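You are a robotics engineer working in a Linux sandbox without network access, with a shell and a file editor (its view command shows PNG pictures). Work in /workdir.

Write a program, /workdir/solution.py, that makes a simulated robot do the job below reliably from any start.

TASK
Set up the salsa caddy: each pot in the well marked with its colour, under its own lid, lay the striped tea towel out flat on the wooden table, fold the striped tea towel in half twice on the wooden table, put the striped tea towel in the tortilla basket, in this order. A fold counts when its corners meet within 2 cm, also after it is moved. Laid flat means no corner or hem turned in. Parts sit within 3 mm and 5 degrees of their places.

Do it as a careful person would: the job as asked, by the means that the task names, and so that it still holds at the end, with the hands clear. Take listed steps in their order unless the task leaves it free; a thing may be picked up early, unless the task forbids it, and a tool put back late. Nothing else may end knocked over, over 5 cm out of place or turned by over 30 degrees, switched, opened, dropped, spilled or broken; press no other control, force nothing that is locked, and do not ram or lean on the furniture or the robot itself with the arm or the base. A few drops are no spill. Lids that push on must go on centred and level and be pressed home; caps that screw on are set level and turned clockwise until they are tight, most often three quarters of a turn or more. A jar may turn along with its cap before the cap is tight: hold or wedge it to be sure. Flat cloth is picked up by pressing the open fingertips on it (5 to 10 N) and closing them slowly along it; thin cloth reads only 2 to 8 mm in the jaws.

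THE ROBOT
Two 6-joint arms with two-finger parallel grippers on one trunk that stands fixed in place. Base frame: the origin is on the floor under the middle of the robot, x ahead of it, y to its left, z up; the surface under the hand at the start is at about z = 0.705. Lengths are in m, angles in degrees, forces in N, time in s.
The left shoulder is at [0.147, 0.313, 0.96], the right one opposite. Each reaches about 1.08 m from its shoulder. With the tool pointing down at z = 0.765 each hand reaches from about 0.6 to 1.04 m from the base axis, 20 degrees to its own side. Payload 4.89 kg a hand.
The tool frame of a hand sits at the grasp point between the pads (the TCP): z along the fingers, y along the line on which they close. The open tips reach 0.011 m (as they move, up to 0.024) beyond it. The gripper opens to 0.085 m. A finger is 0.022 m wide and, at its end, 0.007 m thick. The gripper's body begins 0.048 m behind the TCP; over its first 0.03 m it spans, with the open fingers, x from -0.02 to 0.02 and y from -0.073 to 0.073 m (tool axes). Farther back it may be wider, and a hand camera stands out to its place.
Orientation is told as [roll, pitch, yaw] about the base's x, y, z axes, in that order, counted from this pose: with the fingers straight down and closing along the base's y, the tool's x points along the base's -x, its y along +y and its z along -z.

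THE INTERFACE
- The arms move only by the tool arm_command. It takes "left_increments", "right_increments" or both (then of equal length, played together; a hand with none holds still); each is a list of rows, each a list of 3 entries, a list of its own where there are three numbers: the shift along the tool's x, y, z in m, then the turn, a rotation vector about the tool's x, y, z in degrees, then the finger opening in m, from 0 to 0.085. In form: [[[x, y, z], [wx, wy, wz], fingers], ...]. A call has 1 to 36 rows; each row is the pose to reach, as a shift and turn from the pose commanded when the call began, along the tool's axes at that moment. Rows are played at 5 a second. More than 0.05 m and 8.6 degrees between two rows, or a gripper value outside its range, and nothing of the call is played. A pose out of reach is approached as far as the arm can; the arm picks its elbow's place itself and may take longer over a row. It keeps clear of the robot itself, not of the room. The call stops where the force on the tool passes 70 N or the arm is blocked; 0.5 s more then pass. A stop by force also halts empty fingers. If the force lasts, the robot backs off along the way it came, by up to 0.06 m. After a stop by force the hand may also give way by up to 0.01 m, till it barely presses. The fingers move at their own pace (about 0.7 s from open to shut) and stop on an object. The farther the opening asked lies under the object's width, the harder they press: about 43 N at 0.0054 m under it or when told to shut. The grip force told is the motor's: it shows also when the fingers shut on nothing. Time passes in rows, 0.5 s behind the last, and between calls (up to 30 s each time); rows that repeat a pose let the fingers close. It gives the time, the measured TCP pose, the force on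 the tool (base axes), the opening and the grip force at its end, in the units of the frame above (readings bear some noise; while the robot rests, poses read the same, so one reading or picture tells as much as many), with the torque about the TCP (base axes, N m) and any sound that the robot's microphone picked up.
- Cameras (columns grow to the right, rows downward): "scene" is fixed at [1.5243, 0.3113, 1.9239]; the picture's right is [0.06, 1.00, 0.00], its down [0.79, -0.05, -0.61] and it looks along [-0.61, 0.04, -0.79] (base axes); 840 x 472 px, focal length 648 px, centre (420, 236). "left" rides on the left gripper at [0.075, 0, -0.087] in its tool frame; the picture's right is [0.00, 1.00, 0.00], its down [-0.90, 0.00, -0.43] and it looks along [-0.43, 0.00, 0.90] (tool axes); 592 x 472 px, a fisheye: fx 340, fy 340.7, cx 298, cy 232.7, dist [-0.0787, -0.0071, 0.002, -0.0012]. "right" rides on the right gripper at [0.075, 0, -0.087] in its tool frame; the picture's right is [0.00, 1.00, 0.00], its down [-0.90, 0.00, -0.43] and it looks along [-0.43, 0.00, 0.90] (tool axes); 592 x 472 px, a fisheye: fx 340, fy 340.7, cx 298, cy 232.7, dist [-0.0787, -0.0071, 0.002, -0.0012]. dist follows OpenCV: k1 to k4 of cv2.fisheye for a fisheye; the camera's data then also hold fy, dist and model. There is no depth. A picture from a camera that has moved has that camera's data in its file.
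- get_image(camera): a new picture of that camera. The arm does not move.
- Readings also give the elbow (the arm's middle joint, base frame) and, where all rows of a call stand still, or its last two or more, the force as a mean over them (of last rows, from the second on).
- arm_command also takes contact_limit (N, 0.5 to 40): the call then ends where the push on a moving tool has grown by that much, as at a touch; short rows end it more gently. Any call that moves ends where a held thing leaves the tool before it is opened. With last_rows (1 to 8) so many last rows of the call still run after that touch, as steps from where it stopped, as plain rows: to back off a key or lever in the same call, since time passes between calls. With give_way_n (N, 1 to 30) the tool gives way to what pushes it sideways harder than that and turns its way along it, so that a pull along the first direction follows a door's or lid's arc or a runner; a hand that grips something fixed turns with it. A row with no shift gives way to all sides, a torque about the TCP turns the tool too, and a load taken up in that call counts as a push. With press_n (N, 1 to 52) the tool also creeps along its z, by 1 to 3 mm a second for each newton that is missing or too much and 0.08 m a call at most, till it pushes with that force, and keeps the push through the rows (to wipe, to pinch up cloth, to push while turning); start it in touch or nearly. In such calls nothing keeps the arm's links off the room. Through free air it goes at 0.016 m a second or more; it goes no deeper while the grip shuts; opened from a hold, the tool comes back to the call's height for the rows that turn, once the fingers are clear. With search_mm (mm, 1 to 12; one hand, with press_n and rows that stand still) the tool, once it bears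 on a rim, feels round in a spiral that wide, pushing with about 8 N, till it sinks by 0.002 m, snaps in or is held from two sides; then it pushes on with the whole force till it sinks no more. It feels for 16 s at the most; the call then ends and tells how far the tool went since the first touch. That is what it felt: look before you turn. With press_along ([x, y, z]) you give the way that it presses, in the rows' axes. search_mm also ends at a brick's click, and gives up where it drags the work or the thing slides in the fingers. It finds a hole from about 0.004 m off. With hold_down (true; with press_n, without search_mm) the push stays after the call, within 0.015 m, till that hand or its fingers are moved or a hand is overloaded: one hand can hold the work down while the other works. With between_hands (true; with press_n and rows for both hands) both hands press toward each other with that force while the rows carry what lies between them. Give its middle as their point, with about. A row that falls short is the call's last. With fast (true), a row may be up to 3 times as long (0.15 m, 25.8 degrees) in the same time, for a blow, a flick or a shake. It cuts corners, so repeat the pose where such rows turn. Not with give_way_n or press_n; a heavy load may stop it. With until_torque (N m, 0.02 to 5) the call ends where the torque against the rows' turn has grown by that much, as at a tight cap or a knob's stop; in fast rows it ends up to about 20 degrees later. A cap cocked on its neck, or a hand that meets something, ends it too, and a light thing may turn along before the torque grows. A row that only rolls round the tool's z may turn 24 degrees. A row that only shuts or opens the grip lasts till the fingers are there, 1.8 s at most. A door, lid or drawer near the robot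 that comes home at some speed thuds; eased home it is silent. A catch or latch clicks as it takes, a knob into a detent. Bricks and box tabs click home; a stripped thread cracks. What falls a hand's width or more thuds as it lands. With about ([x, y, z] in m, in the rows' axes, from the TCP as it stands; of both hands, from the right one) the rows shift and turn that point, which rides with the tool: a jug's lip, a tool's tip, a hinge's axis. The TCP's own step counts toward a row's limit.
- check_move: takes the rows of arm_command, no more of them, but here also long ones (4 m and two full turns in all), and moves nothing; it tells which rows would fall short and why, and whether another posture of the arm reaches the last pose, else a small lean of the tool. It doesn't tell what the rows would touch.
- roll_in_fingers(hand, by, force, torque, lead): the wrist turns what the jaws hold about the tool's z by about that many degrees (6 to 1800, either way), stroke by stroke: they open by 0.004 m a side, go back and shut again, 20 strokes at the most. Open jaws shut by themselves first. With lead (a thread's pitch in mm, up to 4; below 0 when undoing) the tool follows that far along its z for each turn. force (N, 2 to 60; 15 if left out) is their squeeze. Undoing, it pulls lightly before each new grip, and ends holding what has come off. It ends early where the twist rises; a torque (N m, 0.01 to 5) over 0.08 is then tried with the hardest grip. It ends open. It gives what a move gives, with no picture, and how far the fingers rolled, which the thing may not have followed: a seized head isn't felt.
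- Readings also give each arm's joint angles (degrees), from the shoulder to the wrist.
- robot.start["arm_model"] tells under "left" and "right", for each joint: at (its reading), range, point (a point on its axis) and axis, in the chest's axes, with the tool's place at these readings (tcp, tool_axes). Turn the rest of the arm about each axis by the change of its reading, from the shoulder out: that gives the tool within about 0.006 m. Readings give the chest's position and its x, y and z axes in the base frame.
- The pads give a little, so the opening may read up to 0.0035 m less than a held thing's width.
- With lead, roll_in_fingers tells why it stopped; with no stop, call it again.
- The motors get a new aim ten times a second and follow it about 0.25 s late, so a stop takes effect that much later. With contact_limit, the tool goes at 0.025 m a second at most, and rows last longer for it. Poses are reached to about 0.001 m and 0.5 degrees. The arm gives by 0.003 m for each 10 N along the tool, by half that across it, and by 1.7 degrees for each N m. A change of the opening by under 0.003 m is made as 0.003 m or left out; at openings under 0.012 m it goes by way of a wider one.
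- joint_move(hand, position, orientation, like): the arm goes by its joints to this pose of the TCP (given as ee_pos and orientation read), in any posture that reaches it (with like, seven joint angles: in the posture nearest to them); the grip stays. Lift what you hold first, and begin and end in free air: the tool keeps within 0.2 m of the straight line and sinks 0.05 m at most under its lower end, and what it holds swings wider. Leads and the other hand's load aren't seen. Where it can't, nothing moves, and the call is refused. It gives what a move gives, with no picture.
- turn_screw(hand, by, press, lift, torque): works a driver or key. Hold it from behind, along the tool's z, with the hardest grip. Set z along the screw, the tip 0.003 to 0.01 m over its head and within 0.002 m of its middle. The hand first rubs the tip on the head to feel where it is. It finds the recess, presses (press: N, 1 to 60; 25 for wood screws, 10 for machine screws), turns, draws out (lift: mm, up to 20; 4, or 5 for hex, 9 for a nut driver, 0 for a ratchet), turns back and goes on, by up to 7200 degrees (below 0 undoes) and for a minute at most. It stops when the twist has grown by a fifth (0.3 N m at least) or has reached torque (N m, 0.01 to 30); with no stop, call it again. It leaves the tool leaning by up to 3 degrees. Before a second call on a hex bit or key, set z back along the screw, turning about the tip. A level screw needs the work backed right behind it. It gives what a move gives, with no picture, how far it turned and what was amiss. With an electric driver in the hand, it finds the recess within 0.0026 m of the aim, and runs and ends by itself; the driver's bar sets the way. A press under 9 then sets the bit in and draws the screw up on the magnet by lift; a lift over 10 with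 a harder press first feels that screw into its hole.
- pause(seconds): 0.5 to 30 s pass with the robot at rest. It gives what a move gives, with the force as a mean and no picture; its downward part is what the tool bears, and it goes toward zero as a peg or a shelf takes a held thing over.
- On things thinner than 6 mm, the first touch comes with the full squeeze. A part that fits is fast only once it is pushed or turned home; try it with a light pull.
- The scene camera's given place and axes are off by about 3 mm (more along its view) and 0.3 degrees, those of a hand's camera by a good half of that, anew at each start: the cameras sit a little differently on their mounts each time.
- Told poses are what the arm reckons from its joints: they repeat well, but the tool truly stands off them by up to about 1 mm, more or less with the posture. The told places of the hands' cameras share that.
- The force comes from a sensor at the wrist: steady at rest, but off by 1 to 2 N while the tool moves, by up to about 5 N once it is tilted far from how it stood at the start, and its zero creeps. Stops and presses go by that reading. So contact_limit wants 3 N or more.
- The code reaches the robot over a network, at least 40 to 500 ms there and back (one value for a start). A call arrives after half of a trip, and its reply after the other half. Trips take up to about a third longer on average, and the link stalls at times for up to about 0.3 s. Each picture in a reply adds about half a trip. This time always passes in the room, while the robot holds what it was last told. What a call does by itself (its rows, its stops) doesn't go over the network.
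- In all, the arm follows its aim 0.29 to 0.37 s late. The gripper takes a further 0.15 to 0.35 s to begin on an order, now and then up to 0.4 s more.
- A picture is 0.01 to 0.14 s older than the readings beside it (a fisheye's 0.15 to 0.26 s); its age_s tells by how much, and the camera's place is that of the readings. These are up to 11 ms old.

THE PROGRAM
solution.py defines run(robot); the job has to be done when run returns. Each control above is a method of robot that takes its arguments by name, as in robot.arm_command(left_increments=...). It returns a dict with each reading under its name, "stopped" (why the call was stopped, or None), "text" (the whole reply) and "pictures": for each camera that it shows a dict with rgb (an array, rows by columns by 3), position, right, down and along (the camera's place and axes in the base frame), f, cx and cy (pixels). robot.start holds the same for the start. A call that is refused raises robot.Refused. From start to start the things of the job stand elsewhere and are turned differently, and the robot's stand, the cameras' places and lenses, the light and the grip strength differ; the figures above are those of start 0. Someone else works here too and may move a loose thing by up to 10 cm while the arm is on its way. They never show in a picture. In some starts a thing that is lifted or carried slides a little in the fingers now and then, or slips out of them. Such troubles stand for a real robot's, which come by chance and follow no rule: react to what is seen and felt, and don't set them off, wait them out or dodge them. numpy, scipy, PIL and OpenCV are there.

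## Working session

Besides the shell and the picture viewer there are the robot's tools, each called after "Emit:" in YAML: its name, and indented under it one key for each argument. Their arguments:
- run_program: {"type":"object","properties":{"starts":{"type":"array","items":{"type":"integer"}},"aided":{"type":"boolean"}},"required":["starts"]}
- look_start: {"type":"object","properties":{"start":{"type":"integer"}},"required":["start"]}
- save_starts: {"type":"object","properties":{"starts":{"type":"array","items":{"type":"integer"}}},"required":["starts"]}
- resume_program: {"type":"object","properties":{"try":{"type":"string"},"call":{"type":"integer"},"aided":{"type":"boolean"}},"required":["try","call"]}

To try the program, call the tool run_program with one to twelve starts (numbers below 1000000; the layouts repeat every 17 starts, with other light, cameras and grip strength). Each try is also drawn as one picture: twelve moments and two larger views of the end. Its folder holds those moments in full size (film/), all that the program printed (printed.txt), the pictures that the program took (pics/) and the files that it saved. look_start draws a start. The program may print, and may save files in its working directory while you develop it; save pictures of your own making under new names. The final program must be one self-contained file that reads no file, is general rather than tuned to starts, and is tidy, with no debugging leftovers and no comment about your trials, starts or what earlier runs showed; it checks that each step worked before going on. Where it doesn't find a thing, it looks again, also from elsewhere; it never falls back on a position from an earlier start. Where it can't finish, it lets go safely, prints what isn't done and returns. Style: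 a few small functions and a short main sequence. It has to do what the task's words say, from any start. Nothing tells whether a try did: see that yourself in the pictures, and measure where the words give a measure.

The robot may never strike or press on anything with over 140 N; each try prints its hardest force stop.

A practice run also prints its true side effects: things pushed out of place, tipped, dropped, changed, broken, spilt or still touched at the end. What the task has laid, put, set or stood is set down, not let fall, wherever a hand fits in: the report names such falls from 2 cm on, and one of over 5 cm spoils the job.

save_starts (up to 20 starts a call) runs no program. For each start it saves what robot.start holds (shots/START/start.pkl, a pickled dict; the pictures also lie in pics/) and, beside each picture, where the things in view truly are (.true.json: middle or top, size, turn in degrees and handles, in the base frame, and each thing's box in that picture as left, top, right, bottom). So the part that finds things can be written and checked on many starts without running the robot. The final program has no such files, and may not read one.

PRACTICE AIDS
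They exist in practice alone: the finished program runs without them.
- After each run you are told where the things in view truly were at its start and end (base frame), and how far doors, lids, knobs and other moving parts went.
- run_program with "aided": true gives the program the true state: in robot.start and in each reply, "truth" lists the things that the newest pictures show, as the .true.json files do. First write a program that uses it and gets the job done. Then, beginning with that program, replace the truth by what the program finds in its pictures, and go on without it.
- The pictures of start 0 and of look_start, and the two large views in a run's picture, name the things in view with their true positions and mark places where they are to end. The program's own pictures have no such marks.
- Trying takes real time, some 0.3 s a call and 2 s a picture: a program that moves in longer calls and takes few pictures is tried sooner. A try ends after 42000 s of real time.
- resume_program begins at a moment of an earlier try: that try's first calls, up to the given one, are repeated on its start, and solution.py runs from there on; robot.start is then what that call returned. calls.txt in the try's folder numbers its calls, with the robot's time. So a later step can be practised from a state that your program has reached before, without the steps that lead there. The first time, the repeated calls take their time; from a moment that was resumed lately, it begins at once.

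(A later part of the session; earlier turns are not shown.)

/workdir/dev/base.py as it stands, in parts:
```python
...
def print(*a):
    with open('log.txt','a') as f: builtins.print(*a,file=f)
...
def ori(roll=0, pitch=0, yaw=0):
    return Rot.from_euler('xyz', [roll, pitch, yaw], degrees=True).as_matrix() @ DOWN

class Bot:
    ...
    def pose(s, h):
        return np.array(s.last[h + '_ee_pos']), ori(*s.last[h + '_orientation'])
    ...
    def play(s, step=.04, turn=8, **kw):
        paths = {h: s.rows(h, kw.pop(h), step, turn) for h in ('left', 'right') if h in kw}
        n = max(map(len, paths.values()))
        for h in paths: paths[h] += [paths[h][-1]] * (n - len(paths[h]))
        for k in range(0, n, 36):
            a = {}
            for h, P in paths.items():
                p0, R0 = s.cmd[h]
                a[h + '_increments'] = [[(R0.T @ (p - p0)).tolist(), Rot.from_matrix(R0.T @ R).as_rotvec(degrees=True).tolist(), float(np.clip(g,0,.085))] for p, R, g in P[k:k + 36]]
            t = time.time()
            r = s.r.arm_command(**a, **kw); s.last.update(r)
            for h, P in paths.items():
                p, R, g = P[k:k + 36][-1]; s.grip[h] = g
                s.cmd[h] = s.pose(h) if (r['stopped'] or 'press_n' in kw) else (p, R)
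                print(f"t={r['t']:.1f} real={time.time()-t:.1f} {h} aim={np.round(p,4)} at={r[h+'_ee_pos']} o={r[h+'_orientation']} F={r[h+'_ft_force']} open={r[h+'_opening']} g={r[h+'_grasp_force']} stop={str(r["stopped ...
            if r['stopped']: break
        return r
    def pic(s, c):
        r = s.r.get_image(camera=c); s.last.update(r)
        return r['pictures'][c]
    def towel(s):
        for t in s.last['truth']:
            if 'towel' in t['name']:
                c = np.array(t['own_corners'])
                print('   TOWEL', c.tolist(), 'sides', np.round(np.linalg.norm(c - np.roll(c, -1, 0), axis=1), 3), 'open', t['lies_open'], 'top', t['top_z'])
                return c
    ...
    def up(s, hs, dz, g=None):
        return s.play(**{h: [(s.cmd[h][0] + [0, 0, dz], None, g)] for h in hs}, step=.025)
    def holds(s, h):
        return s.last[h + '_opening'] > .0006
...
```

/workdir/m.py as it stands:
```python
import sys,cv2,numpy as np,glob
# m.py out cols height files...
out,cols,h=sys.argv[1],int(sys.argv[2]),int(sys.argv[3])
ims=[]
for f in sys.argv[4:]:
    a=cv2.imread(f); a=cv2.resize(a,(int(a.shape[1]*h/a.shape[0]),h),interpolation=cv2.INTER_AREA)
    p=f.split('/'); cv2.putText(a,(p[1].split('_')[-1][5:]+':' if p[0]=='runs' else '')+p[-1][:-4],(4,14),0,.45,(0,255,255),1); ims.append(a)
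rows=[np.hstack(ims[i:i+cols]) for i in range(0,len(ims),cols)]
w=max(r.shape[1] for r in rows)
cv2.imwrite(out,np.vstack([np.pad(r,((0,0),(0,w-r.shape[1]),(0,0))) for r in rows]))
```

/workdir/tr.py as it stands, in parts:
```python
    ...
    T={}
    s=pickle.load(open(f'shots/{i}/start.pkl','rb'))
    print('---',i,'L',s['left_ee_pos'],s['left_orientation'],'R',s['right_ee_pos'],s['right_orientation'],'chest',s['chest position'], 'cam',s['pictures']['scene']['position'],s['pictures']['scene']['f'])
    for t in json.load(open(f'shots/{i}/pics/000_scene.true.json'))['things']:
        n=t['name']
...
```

```bash
cd /workdir; for s in 8 14; do echo == $s; sed -n '/^TEST/,$p' runs/004_start$s/log.txt | grep -E "^t=|^TEST" | head -19 | sed 's/ stop=None//; s/, / /g; s/o=\[[^]]*\] //; s/real=[^ ]* //' | cut -c1-170; done
```

```text
== 8
TEST 45 0.016 0.016 0.03 3 7
t=88.6 left aim=[0.479 0.377 0.735] at=[0.4785 0.3775 0.7337] F=[-0.4 0.2 4.1] open=0.0304 g=0.3
t=88.6 right aim=[0.445 0.332 0.735] at=[0.4486 0.2891 0.8177] F=[0.2 -0.2 0.4] open=0.0355 g=0.0
t=96.6 left aim=[0.479 0.377 0.735] at=[0.4789 0.3772 0.7334] F=[-0.3 -1.7 6.7] open=0.0 g=1.6
t=96.6 right aim=[0.445 0.332 0.735] at=[0.4486 0.2886 0.7382] F=[0.0 -0.3 1.1] open=0.0 g=33.4
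t=98.0 left aim=[0.4789 0.3772 0.7834] at=[0.4784 0.3772 0.7807] F=[-0.5 -0.2 -0.5] open=0.0 g=0.2
t=98.0 right aim=[0.4486 0.2886 0.7882] at=[0.4486 0.2892 0.7874] F=[-0.4 -0.6 -0.1] open=0.0 g=34.0
t=101.1 left aim=[0.4789 0.3772 0.7834] at=[0.4782 0.3777 0.7805] F=[0.8 2.8 -0.5] open=0.0299 g=0.0
t=101.1 right aim=[0.4486 0.2886 0.7882] at=[0.4483 0.2892 0.7874] F=[-1.5 -2.9 -0.3] open=0.0299 g=0.0
TEST 90 0.015 0.02 0.04 5 7
t=102.7 left aim=[0.477 0.378 0.735] at=[0.4786 0.3776 0.7824] F=[2.1 0.3 -0.6] open=0.0328 g=0.1
t=102.7 right aim=[0.443 0.339 0.735] at=[0.4493 0.2894 0.788] F=[-1.9 -0.5 0.8] open=0.0299 g=0.3
t=106.4 left aim=[0.477 0.378 0.735] at=[0.4784 0.3775 0.7638] F=[0.0 0.0 0.0] open=0.0 g=34.5
t=106.4 right aim=[0.443 0.339 0.735] at=[0.4494 0.2891 0.7687] F=[0.2 -0.4 0.6] open=0.0 g=34.0
t=107.8 left aim=[0.4784 0.3775 0.8138] at=[0.4781 0.3774 0.8143] F=[-0.4 -0.7 -0.2] open=0.0 g=33.9
t=107.8 right aim=[0.4494 0.2891 0.8187] at=[0.449 0.2891 0.818] F=[0.1 -0.6 -0.2] open=0.0 g=33.8
t=110.9 left aim=[0.4784 0.3775 0.8138] at=[0.4783 0.3776 0.8137] F=[0.9 1.0 -0.1] open=0.0399 g=0.1
t=110.9 right aim=[0.4494 0.2891 0.8187] at=[0.449 0.2891 0.8182] F=[-0.8 -1.3 -0.9] open=0.0399 g=0.0
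TEST 90 0.022 0.02 0.03 3 7
== 14
TEST 90 0.022 0.02 0.03 3 7
t=115.2 left aim=[0.562 0.333 0.735] at=[0.5617 0.3333 0.7326] F=[0.3 0.4 0.9] open=0.0305 g=0.1
t=115.2 right aim=[0.594 0.109 0.735] at=[0.5921 0.1084 0.7314] F=[0.0 -1.0 4.7] open=0.03 g=0.4
t=118.3 left aim=[0.562 0.333 0.735] at=[0.563 0.3329 0.7326] F=[1.4 0.4 7.1] open=0.0073 g=20.3
t=118.3 right aim=[0.594 0.109 0.735] at=[0.593 0.1087 0.7316] F=[1.6 -0.6 6.7] open=0.0 g=24.6
t=119.6 left aim=[0.563  0.3329 0.7826] at=[0.5614 0.3334 0.779] F=[0.0 0.0 -0.4] open=0.002 g=5.1
t=119.6 right aim=[0.593  0.1087 0.7816] at=[0.5923 0.1081 0.7782] F=[0.5 -0.2 -0.6] open=0.0 g=23.7
t=122.6 left aim=[0.563  0.3329 0.7826] at=[0.5616 0.3335 0.7786] F=[0.6 0.8 -0.5] open=0.03 g=0.2
t=122.6 right aim=[0.593  0.1087 0.7816] at=[0.5927 0.1085 0.7783] F=[0.4 -0.9 -0.4] open=0.03 g=0.1
TEST 0 0.016 0.022 0.03 3 7
t=126.1 left aim=[0.545 0.342 0.735] at=[0.5437 0.3423 0.7319] F=[0.4 0.1 0.2] open=0.03 g=0.0
t=126.1 right aim=[0.589 0.11  0.735] at=[0.5876 0.1097 0.7322] F=[-0.1 0.0 0.6] open=0.03 g=0.0
t=133.4 left aim=[0.545 0.342 0.735] at=[0.5437 0.3423 0.7319] F=[0.0 1.0 7.0] open=0.0025 g=29.3
t=133.4 right aim=[0.589 0.11  0.735] at=[0.5885 0.1101 0.7316] F=[0.4 0.8 6.3] open=0.0025 g=13.9
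t=134.7 left aim=[0.5437 0.3423 0.7819] at=[0.5437 0.3422 0.7791] F=[0.2 0.0 -0.6] open=0.002 g=29.6
t=134.7 right aim=[0.5885 0.1101 0.7816] at=[0.5881 0.1099 0.7788] F=[0.3 -0.5 -0.2] open=0.0025 g=13.8
t=137.9 left aim=[0.5437 0.3423 0.7819] at=[0.5435 0.3422 0.7795] F=[0.5 0.2 -0.3] open=0.03 g=0.1
t=137.9 right aim=[0.5885 0.1101 0.7816] at=[0.5881 0.1099 0.7784] F=[-0.1 -0.8 -1.0] open=0.0305 g=0.1
TEST 0 0.016 0.012 0.04 5 7
```

```bash
cd /workdir; python3 m.py viz/a.png 4 380 $(ls runs/004_start11/pics/*.png | grep -v 000_ | head -6) $(ls runs/004_start14/pics/*.png | grep -v 000_ | tail -6)
```

```text
(no output)
```

View /workdir/viz/a.png

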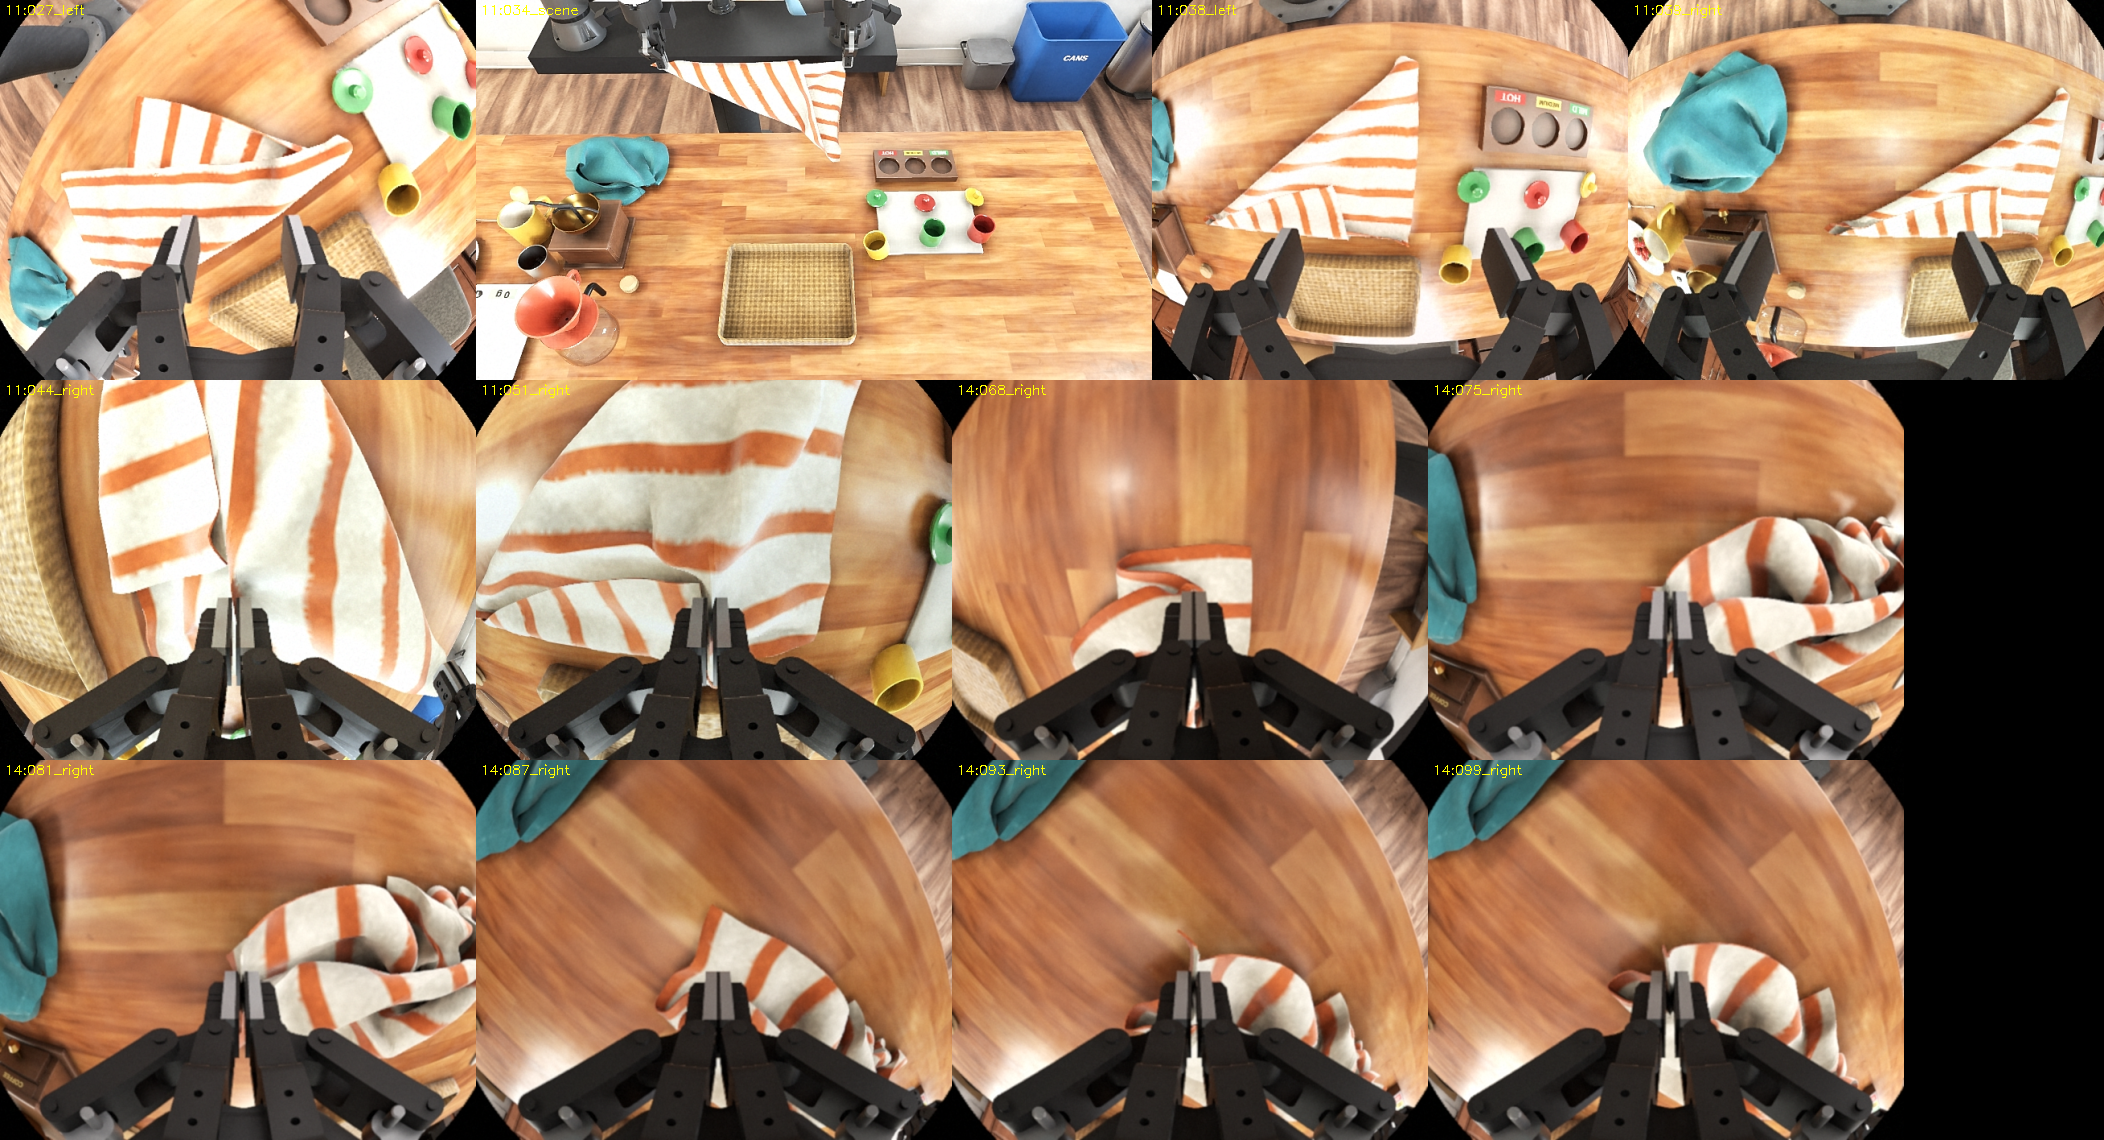

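```bash
cd /workdir; sed -n 18,28p runs/004_start11/calls.txt; grep "^t=" runs/004_start11/log.txt | sed -n 18,27p | cut -c1-120
python3 - <<'E'
s=open('dev/base.py').read()
s=s.replace("""                s.cmd[h] = s.pose(h) if (r['stopped'] or 'press_n' in kw) else (p, R)
""","""                at, A = s.pose(h); F = np.array(r[h + '_ft_force']); push = max(0, -F @ A[:, 2])
                aim = at + A[:, 2] * .0003 * push * (push > 2.5)
                s.cmd[h] = (aim, A) if (r['stopped'] or 'press_n' in kw or np.linalg.norm(aim - p) > .0025) else (p, R)
""")
open('dev/base.py','w').write(s)
E
cat > dev/e4.py <<'E'
def run(robot):
    b = Bot(robot); print(time.strftime('%X'))
    b.play(right=[(None, None, .04)] * 3 + [([.64, -.06, .82], None, .04)], left=[([.5, .8, .95], ori(), .04)])
    c = b.towel(); h = 'right'
    spot = c[0, :2] + [.085, .03]
    def still(gs): return [(None, None, g) for g in gs]
    w = .04
    V = [('one7', [0] * 4, dict(press_n=7)), ('plain', [0] * 4, {}), ('slow7', [.034, .028, .022, .016, 0, 0, 0], dict(press_n=7)),
         ('plainslow', [.034, .028, .022, .016, 0, 0, 0], {}), ('one4', [0] * 4, dict(press_n=4)), ('one12', [0] * 4, dict(press_n=12))]
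    for name, gs, kw in V:
        print('TEST', name)
        b.play(**{h: [([*spot, .77], ori(0, 0, 60), w), ([*spot, .735], None, w)]})
        b.play(**{h: still([w] * 3)}, press_n=kw.get('press_n', 5))
        r = b.play(**{h: still(gs)}, **kw); print(r['text'].split('\n')[-1][:200])
        b.pic(h); print('   then', b.last.get(h + '_opening'), b.last.get(h + '_grasp_force'))
        b.up([h], .03); b.towel()
        b.play(**{h: [(b.cmd[h][0] - [0, 0, .025], None, 0)] + still([w] * 3) + [(b.cmd[h][0], None, w)]}, step=.025)
    print(time.strftime('%X'))
E
cat dev/base.py dev/e4.py > solution.py; python3 -c "import solution"
```

```text
18 57.6 s arm_command
19 61.0 s arm_command
20 61.0 s get_image
21 63.2 s arm_command
22 71.0 s arm_command
23 72.2 s arm_command
24 75.9 s arm_command
25 76.0 s get_image
26 80.7 s arm_command
27 86.0 s arm_command
28 86.1 s get_image
t=53.7 real=38.6 left aim=[0.486 0.408 1.03 ] at=[0.4867, 0.4078, 1.027] o=[-0.3, -0.1, -90.3] F=[0.0, -1.5, -0.9] open=
t=53.7 real=38.6 right aim=[ 0.486 -0.062  1.03 ] at=[0.4874, -0.0614, 1.0272] o=[0.4, -0.2, 90.2] F=[-0.5, 1.9, -0.5] o
t=57.6 real=39.2 left aim=[0.666 0.408 0.745] at=[0.6659, 0.4076, 0.7416] o=[-0.4, 0.0, -90.3] F=[-0.3, -1.3, -0.7] open
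t=57.6 real=39.2 right aim=[ 0.666 -0.062  0.745] at=[0.6643, -0.0605, 0.7409] o=[0.4, -0.2, 90.2] F=[0.2, 1.7, 0.0] ope
t=61.0 real=32.0 left aim=[0.586 0.323 0.93 ] at=[0.586, 0.3227, 0.927] o=[0.2, 0.4, -40.0] F=[-0.5, 0.7, -0.4] open=0.0
t=63.2 real=19.5 left aim=[0.4958 0.255  0.735 ] at=[0.4955, 0.2554, 0.7319] o=[0.1, 0.3, -17.0] F=[-0.6, 0.7, 0.3] open
t=71.0 real=72.5 left aim=[0.4958 0.255  0.735 ] at=[0.495, 0.2554, 0.7313] o=[0.1, 0.4, -17.0] F=[0.5, 0.5, 1.9] open=0
t=72.2 real=9.6 left aim=[0.495  0.2554 0.7713] at=[0.4949, 0.2549, 0.7694] o=[0.1, 0.4, -17.0] F=[-0.7, 0.1, -0.5] open
t=75.9 real=27.1 left aim=[0.486 0.373 1.06 ] at=[0.4834, 0.3721, 1.0587] o=[0.1, -0.3, -90.1] F=[0.4, -4.3, -0.9] open=
t=75.9 real=27.1 right aim=[ 0.486 -0.027  1.06 ] at=[0.4865, -0.0251, 1.0577] o=[0.3, -0.4, 90.2] F=[-0.1, 4.6, -0.6] o
```

Emit:
resume_program:
  try: "004_start11"
  call: 20
  aided: true

```text
start 11: the program ran to its end; ended at 136 s after 37 calls; force stops 0; side effects: none; picture: runs/005_start11/film.png
truly, at the start (base frame, m): salsa pot middle [0.735, 0.58, 0.738], turned -90.0 degrees; salsa lid middle [0.624, 0.459, 0.728], turned -40.0 degrees; salsa pot middle [0.766, 0.445, 0.735], turned 34.0 degrees; salsa lid middle [0.621, 0.712, 0.726], turned -20.0 degrees; salsa pot middle [0.726, 0.699, 0.738], turned -149.0 degrees; salsa lid middle [0.639, 0.58, 0.728], turned -90.0 degrees; striped tea towel middle [0.569, 0.256, 0.729], its own corners [[0.554, 0.218, 0.706], [0.563, 0.37, 0.706], [0.601, 0.304, 0.706], [0.604, 0.1, 0.706]], 22% lying open; wooden table top [0.736, -0.087, 0.705], turned 0.0 degrees; tortilla basket top [0.876, 0.24, 0.709], turned -90.0 degrees; coffee mill crank middle [0.74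, -0.287, 0.903], turned to 0.0 degrees (shut 0.0, open 360.0); salsa caddy middle [0.517, 0.57, 0.717], turned -90.0 degrees; teal gym shorts middle [0.52, -0.233, 0.74], its own corners (two of the hem, then the upper outer ends) [[0.569, -0.244, 0.706], [0.564, -0.127, 0.706], [0.453, -0.114, 0.71], [0.43, -0.262, 0.707]], the middle of its top edge [0.499, -0.156, 0.706], 18% lying open; coffee mill middle [0.74, -0.22, 0.788], turned -90.0 degrees; coffee mill drawer middle [0.718, -0.22, 0.737], slid to 0.0 (shut 0.0, open 0.075); coffee pad middle [0.85, -0.125, 0.723], turned 0.0 degrees
truly, at the end (base frame, m): salsa pot middle [0.735, 0.58, 0.738], turned -90.0 degrees; salsa lid middle [0.624, 0.459, 0.728], turned -40.0 degrees; salsa pot middle [0.766, 0.445, 0.735], turned 34.0 degrees; salsa lid middle [0.621, 0.712, 0.726], turned -20.0 degrees; salsa pot middle [0.726, 0.699, 0.738], turned -149.0 degrees; salsa lid middle [0.639, 0.58, 0.728], turned -90.0 degrees; striped tea towel middle [0.604, 0.178, 0.712], its own corners [[0.481, 0.064, 0.706], [0.661, 0.417, 0.706], [0.464, 0.273, 0.706], [0.614, -0.067, 0.706]], 47% lying open; wooden table top [0.736, -0.087, 0.705], turned 0.0 degrees; tortilla basket top [0.876, 0.24, 0.709], turned -90.0 degrees; salsa caddy middle [0.517, 0.57, 0.717], turned -90.0 degrees; teal gym shorts middle [0.52, -0.233, 0.74], its own corners (two of the hem, then the upper outer ends) [[0.569, -0.244, 0.706], [0.564, -0.127, 0.706], [0.453, -0.114, 0.71], [0.43, -0.262, 0.707]], the middle of its top edge [0.499, -0.156, 0.706], 18% lying open; tortilla basket middle [0.876, 0.24, 0.725], turned -90.0 degrees; salsa pot board middle [0.687, 0.58, 0.709], turned -90.0 degrees; coffee mill middle [0.74, -0.22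, 0.788], turned -90.0 degrees; coffee pad middle [0.85, -0.125, 0.723], turned 0.0 degrees; coffee pad middle [0.85, -0.125, 0.711], turned 0.0 degrees
truly, parts that move: coffee mill crank turns from 0 (shut) to 360 (open) degrees: 0 at the start, 0 to 0 on the way, 0 at the end; coffee mill drawer slides from 0 (shut) to 75 (open) mm: 0 at the start, 0 to 0 on the way, 0 at the end
```

```bash
cd /workdir; cat runs/005_start11/log.txt | grep -v TOWEL | sed 's/ stop=None//; s/, / /g; s/aim=\[[^]]*\] //; s/real=[^ ]* //; s/right //' | cut -c1-150; python3 m.py viz/a.png 3 400 $(ls runs/005_start11/pics/*right.png | tail -6)
```

```text
07:23:51
t=64.6 left at=[0.5014 0.8007 0.9473] o=[-0.6 -0.2 0.0] F=[0.0 -0.7 -0.6] open=0.04 g=0.0
t=64.6 at=[0.64 -0.0601 0.82] o=[0.4 -0.1 90.2] F=[-0.2 -0.1 -0.4] open=0.0403 g=0.0
TEST one7
t=66.7 at=[0.5341 0.121 0.735] o=[-0.1 -0.1 60.1] F=[0.3 -0.3 0.3] open=0.0403 g=0.0
t=68.0 at=[0.5343 0.1214 0.7285] o=[-0.1 0.0 60.1] F=[-0.1 -1.0 4.9] open=0.0408 g=1.1
t=74.4 at=[0.5348 0.1217 0.7303] o=[0.2 -0.1 60.2] F=[-1.4 0.7 6.4] open=0.0023 g=9.4
chest axes: [[1.0 0.0 0.0001] [0.0 1.0 0.0] [-0.0001 0.0 1.0]]
   then 0.0023 9.4
t=75.6 at=[0.535 0.1205 0.757] o=[0.1 0.0 60.2] F=[0.1 -0.1 -0.7] open=0.0023 g=9.4
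t=78.4 at=[0.5348 0.1206 0.7568] o=[0.1 0.0 60.2] F=[-0.1 -0.1 -0.1] open=0.0403 g=0.2
TEST plain
t=79.5 at=[0.5346 0.1199 0.7336] o=[-0.1 0.2 59.8] F=[-0.5 -0.2 0.4] open=0.0403 g=0.1
t=80.8 at=[0.5347 0.12 0.729] o=[-0.2 0.2 59.8] F=[-0.4 -0.4 2.7] open=0.0403 g=0.6
t=83.0 at=[0.5348 0.1205 0.731] o=[-0.3 0.0 59.8] F=[-0.7 -0.2 7.1] open=0.0023 g=22.8
chest axes: [[1.0 0.0 0.0001] [0.0 1.0 0.0] [-0.0001 0.0 1.0]]
   then 0.0023 22.8
t=84.2 at=[0.5348 0.1196 0.7579] o=[-0.2 0.2 59.8] F=[-0.2 -0.2 -0.2] open=0.0023 g=22.9
t=87.0 at=[0.5348 0.1196 0.7577] o=[-0.2 0.2 59.8] F=[-0.3 0.0 -0.4] open=0.0403 g=0.0
TEST slow7
t=88.1 at=[0.5351 0.1208 0.7348] o=[-0.2 0.2 59.8] F=[-0.2 -0.5 0.0] open=0.0403 g=0.0
t=89.4 at=[0.5351 0.1209 0.7292] o=[-0.4 0.1 59.8] F=[-1.4 -1.2 6.4] open=0.0408 g=0.4
t=92.0 at=[0.5363 0.1215 0.731] o=[-0.2 -0.2 60.0] F=[0.8 -1.5 8.3] open=0.0109 g=22.9
chest axes: [[1.0 0.0 0.0001] [0.0 1.0 0.0001] [-0.0001 -0.0001 1.0]]
   then 0.0109 22.9
t=93.2 at=[0.5351 0.1211 0.7572] o=[0.1 0.0 60.1] F=[0.1 0.1 -0.4] open=0.0099 g=22.3
t=95.8 at=[0.5349 0.1212 0.7569] o=[0.1 0.0 60.1] F=[0.0 -0.4 -0.9] open=0.04 g=0.0
TEST plainslow
t=96.9 at=[0.5336 0.1204 0.7335] o=[0.1 0.2 60.1] F=[-0.1 0.2 0.3] open=0.04 g=0.0
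t=98.2 at=[0.5336 0.12 0.7294] o=[0.0 0.2 60.0] F=[-0.3 -0.5 3.4] open=0.0403 g=0.8
t=106.2 at=[0.5343 0.1203 0.731] o=[-0.1 0.2 59.9] F=[0.7 -1.0 6.1] open=0.0029 g=10.3
chest axes: [[1.0 0.0 0.0001] [0.0 1.0 0.0] [-0.0001 0.0 1.0]]
   then 0.0029 10.3
t=107.5 at=[0.5335 0.1205 0.7578] o=[0.1 0.3 59.9] F=[-0.4 0.0 -0.7] open=0.0029 g=10.1
t=110.2 at=[0.5335 0.1206 0.7576] o=[0.1 0.3 59.9] F=[-0.2 0.1 -0.4] open=0.04 g=0.2
TEST one4
t=111.4 at=[0.5351 0.1214 0.7344] o=[0.1 0.3 59.9] F=[0.0 -0.3 0.4] open=0.04 g=0.0
t=112.7 at=[0.535 0.1216 0.7305] o=[0.1 0.3 59.9] F=[-0.3 -0.5 0.9] open=0.04 g=0.2
t=119.0 at=[0.5354 0.1218 0.7318] o=[0.3 0.1 59.8] F=[-0.8 -1.2 3.1] open=0.0031 g=5.5
chest axes: [[1.0 0.0 0.0001] [0.0 1.0 0.0] [-0.0001 0.0 1.0]]
   then 0.0031 5.5
t=120.3 at=[0.535 0.1207 0.7604] o=[0.3 0.1 59.8] F=[-0.2 0.0 -0.5] open=0.0031 g=5.3
t=123.0 at=[0.5351 0.1208 0.7609] o=[0.3 0.2 59.8] F=[-0.5 -0.3 -0.3] open=0.04 g=0.1
TEST one12
t=124.1 at=[0.5345 0.1205 0.7344] o=[-0.1 0.0 60.3] F=[0.1 0.0 0.4] open=0.04 g=0.1
t=125.5 at=[0.5359 0.1207 0.7286] o=[-0.6 -0.4 60.3] F=[-0.8 -3.7 14.3] open=0.0421 g=3.3
t=131.8 at=[0.5366 0.1209 0.7312] o=[-0.2 -0.7 60.0] F=[1.6 -0.8 12.1] open=0.0036 g=9.2
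chest axes: [[1.0 0.0 0.0002] [0.0 1.0 0.0001] [-0.0002 -0.0001 1.0]]
   then 0.0036 9.2
t=133.0 at=[0.5344 0.1207 0.7545] o=[0.1 -0.2 60.0] F=[-0.6 -0.2 -0.2] open=0.0031 g=8.3
t=135.8 at=[0.5347 0.1209 0.7549] o=[0.2 -0.2 60.0] F=[-0.3 -0.1 -0.7] open=0.0403 g=0.1
07:33:50
```

View /workdir/viz/a.png

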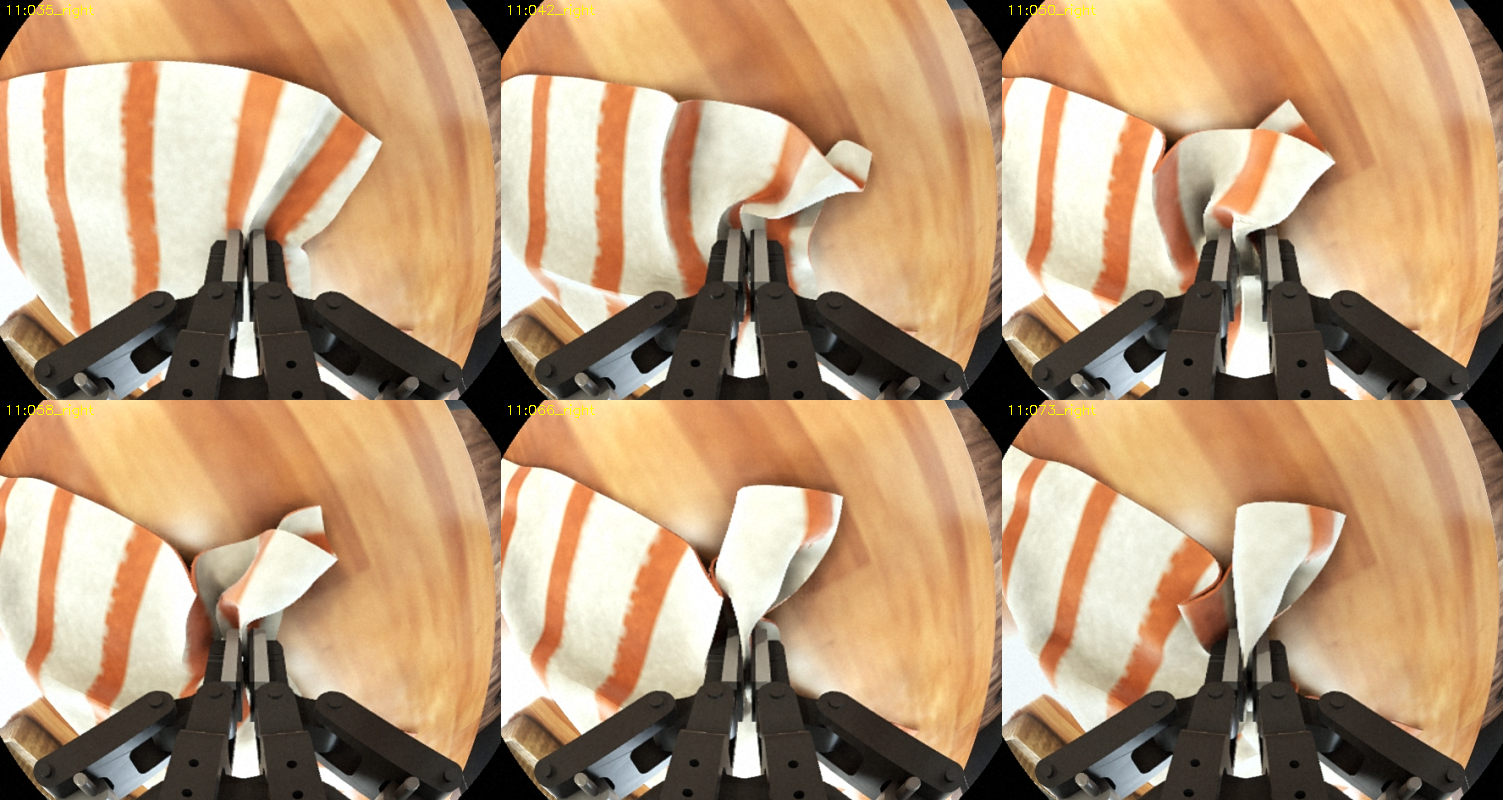

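```bash
cd /workdir
cat > dev/cam.py <<'E'
import numpy as np, cv2, json, glob
def load(f):
    p = json.load(open(f[:-4] + '.json')); p = {k: (np.array(v) if isinstance(v, list) else v) for k, v in p.items()}
    p['rgb'] = cv2.imread(f)[:, :, ::-1].copy(); return p
def axes(p): return np.array([p['right'], p['down'], p['along']], float)
def project(p, X):
    c = (np.asarray(X, float) - p['position']) @ axes(p).T
    r = np.hypot(c[..., 0], c[..., 1]) + 1e-9
    th = np.arctan2(r, c[..., 2])
    if p.get('model') == 'fisheye':
        k = p['dist']; t2 = th * th; d = th * (1 + t2 * (k[0] + t2 * (k[1] + t2 * (k[2] + t2 * k[3])))); d = np.where(th < 1.3, d, 9)
    else: d = np.tan(np.minimum(th, 1.4))
    return np.stack([p['cx'] + p['f'] * d * c[..., 0] / r, p['cy'] + p.get('fy', p['f']) * d * c[..., 1] / r], -1)
def topview(p, x0, x1, y0, y1, z, res=.001):
    xs, ys = np.meshgrid(np.arange(x0, x1, res), np.arange(y0, y1, res), indexing='ij')
    uv = project(p, np.stack([xs, ys, np.full_like(xs, z)], -1)).astype(np.float32)
    return cv2.remap(p['rgb'], uv[..., 0], uv[..., 1], cv2.INTER_LINEAR)
E
cat > t1.py <<'E'
import sys; sys.path.insert(0,'dev')
from cam import *
fs=['runs/004_start11/pics/027_left.png','runs/004_start11/pics/038_left.png','runs/004_start11/pics/039_right.png','runs/003_start0/pics/008_left.png','runs/002_start0/pics/003_right.png','runs/003_start0/pics/019_scene.png']
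ims=[topview(load(f),.33,.80,-.15+(.1 if 'start0' in f else 0),.52+(.1 if 'start0' in f else 0),.707)[:470,:670,::-1] for f in fs]
cv2.imwrite('viz/a.png',np.vstack([np.hstack(ims[:3]),np.hstack(ims[3:])]))
E
python3 t1.py
```

```text
(no output)
```

View /workdir/viz/a.png

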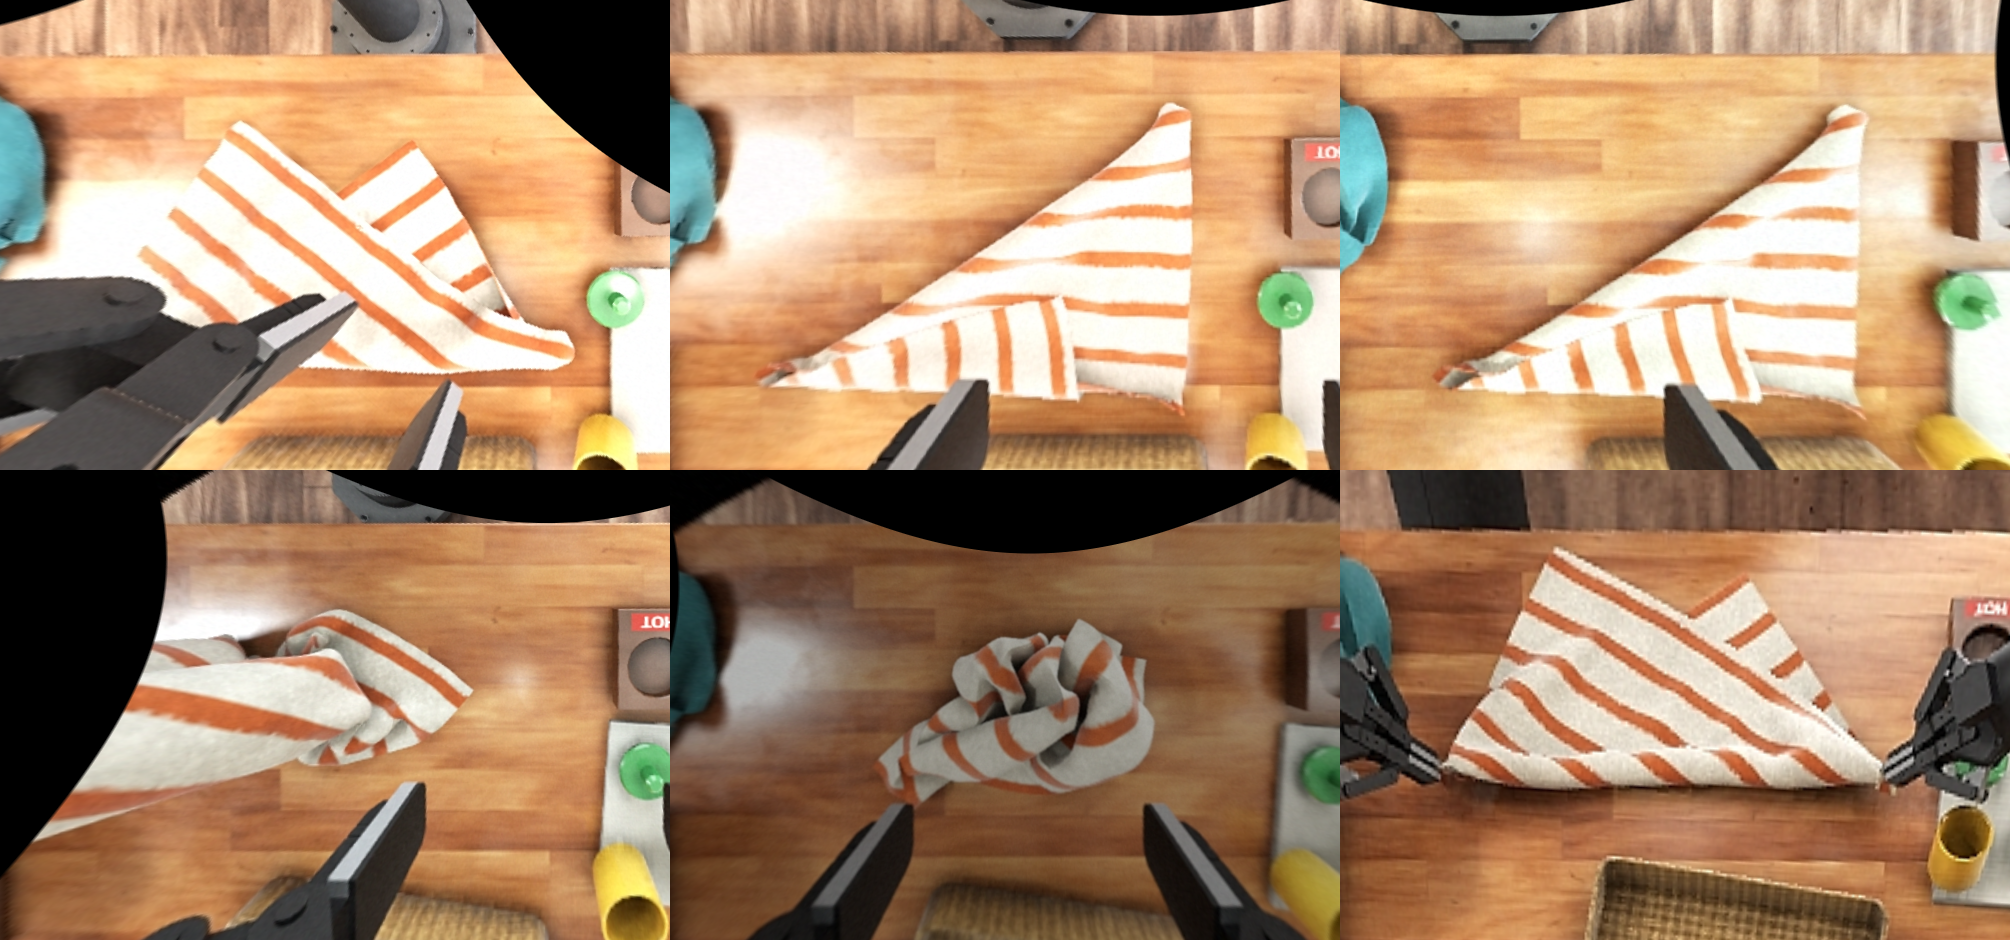

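```bash
cd /workdir; cat > t1.py <<'E'
import sys; sys.path.insert(0,'dev')
from cam import *
import pickle
# colour ratios of cloth / stripes / wood in the wrist cameras of all starts
for i in range(17):
    s=pickle.load(open(f'shots/{i}/start.pkl','rb'))
    T={t['name']:t for t in json.load(open(f'shots/{i}/pics/000_scene.true.json'))['things']}
    c=T['striped tea towel']['centre']; out=f'{i:2d} '
    for cam in ('left','right','scene'):
        p=s['pictures'][cam]
        a=topview(p,c[0]-.04,c[0]+.03,c[1]-.04,c[1]+.05,.75).reshape(-1,3).astype(float)+1
        w=topview(p,c[0]-.12,c[0]+.03,c[1]-.25,c[1]-.18,.705).reshape(-1,3).astype(float)+1
        q=a[:,2]/a[:,0]; wh=np.median(a[q>np.percentile(q,55)],0); st=np.median(a[q<np.percentile(q,10)],0); wd=np.median(w,0)
        f=lambda v:f'{v[0]:3.0f}/{v[1]/v[0]:.2f}/{v[2]/v[0]:.2f}'.replace('0.','.')
        out+=f' | {f(wh)} {f(st)} {f(wd)}'
    print(out)
E
python3 t1.py
```

```text
 0  | 196/.98/.93 170/.52/.31 205/.92/.85 | 140/.98/.90 122/.51/.28 118/.71/.53 | 232/.95/.88 108/.44/.23 170/.60/.38
 1  | 228/1.02/.98 207/.60/.38 226/.98/.96 | 245/.98/.92 208/.53/.31 208/.72/.52 | 220/1.00/1.02 180/.56/.39 177/.69/.52
 2  | 255/1.00/1.00 236/.65/.42 210/.74/.55 | 233/1.00/.97 209/.57/.33 199/.75/.56 | 254/1.00/.96 219/.62/.40 213/.69/.49
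 3  | 255/.98/.92 190/.54/.35 206/.69/.53 | 253/.96/.87 222/.50/.28 251/.77/.57 | 227/1.00/.96 207/.61/.36 166/.66/.45
 4  |  80/1.04/1.07 176/.79/.70   1/1.00/1.00 | 250/.96/.91 225/.55/.32 203/.67/.47 | 235/.99/.94 197/.54/.32 187/.65/.44
 5  | 214/1.00/.96 188/.55/.36 200/.78/.61 | 236/.96/.89 188/.51/.29 200/.66/.43 | 237/.96/.87 186/.54/.34 211/.67/.45
 6  | 255/.95/.90 227/.55/.37 232/.79/.70 | 230/.97/.91 190/.53/.33 198/.72/.54 | 236/.95/.89 193/.52/.34 182/.61/.41
 7  | 253/.97/.92 242/.61/.38 224/.71/.53 | 226/.97/.92 188/.51/.29 197/.69/.50 | 247/1.00/.98 189/.51/.30 203/.67/.47
 8  | 214/.99/.97 182/.53/.33 214/.91/.91 | 189/.99/.95 153/.52/.30 159/.70/.53 | 206/1.05/1.07 168/.56/.36 154/.68/.51
 9  | 255/1.00/1.00 204/.53/.37 250/.82/.70 | 206/.99/.96 178/.56/.35 183/.72/.52 | 248/.97/.94 189/.53/.35 240/.83/.68
10  | 251/.91/.84 222/.58/.38 229/.77/.57 | 211/1.10/1.12 173/.57/.35 192/.87/.72 | 234/1.01/.99 208/.56/.34 186/.68/.47
11  | 256/1.00/.99 206/.63/.45   1/1.00/1.00 | 244/1.02/.96 214/.59/.34 234/.82/.60 | 256/1.00/1.00 249/.70/.43 238/.71/.46
12  | 256/.99/.95 236/.60/.40 227/.81/.64 | 216/.94/.85 192/.50/.27 193/.67/.47 | 248/.97/.91 222/.59/.36 202/.74/.54
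13  | 253/.94/.85 212/.57/.36 246/.92/.86 | 218/.93/.82 190/.48/.26 184/.71/.52 | 255/.95/.85 214/.53/.30 175/.58/.34
14  | 238/.94/.88 210/.57/.35   1/1.00/1.00 | 197/.94/.86 163/.47/.26 191/.76/.59 | 249/.94/.86 208/.54/.30 194/.61/.39
15  | 202/1.01/1.01 169/.59/.38 174/.79/.64 | 233/.98/.93 192/.52/.29 199/.76/.59 | 241/1.05/1.04 221/.63/.39 189/.69/.47
16  | 232/.93/.88 204/.55/.35 237/.86/.76 | 256/1.00/1.00 242/.56/.35 241/.68/.49 | 256/.98/.95 215/.54/.33 211/.66/.44
```

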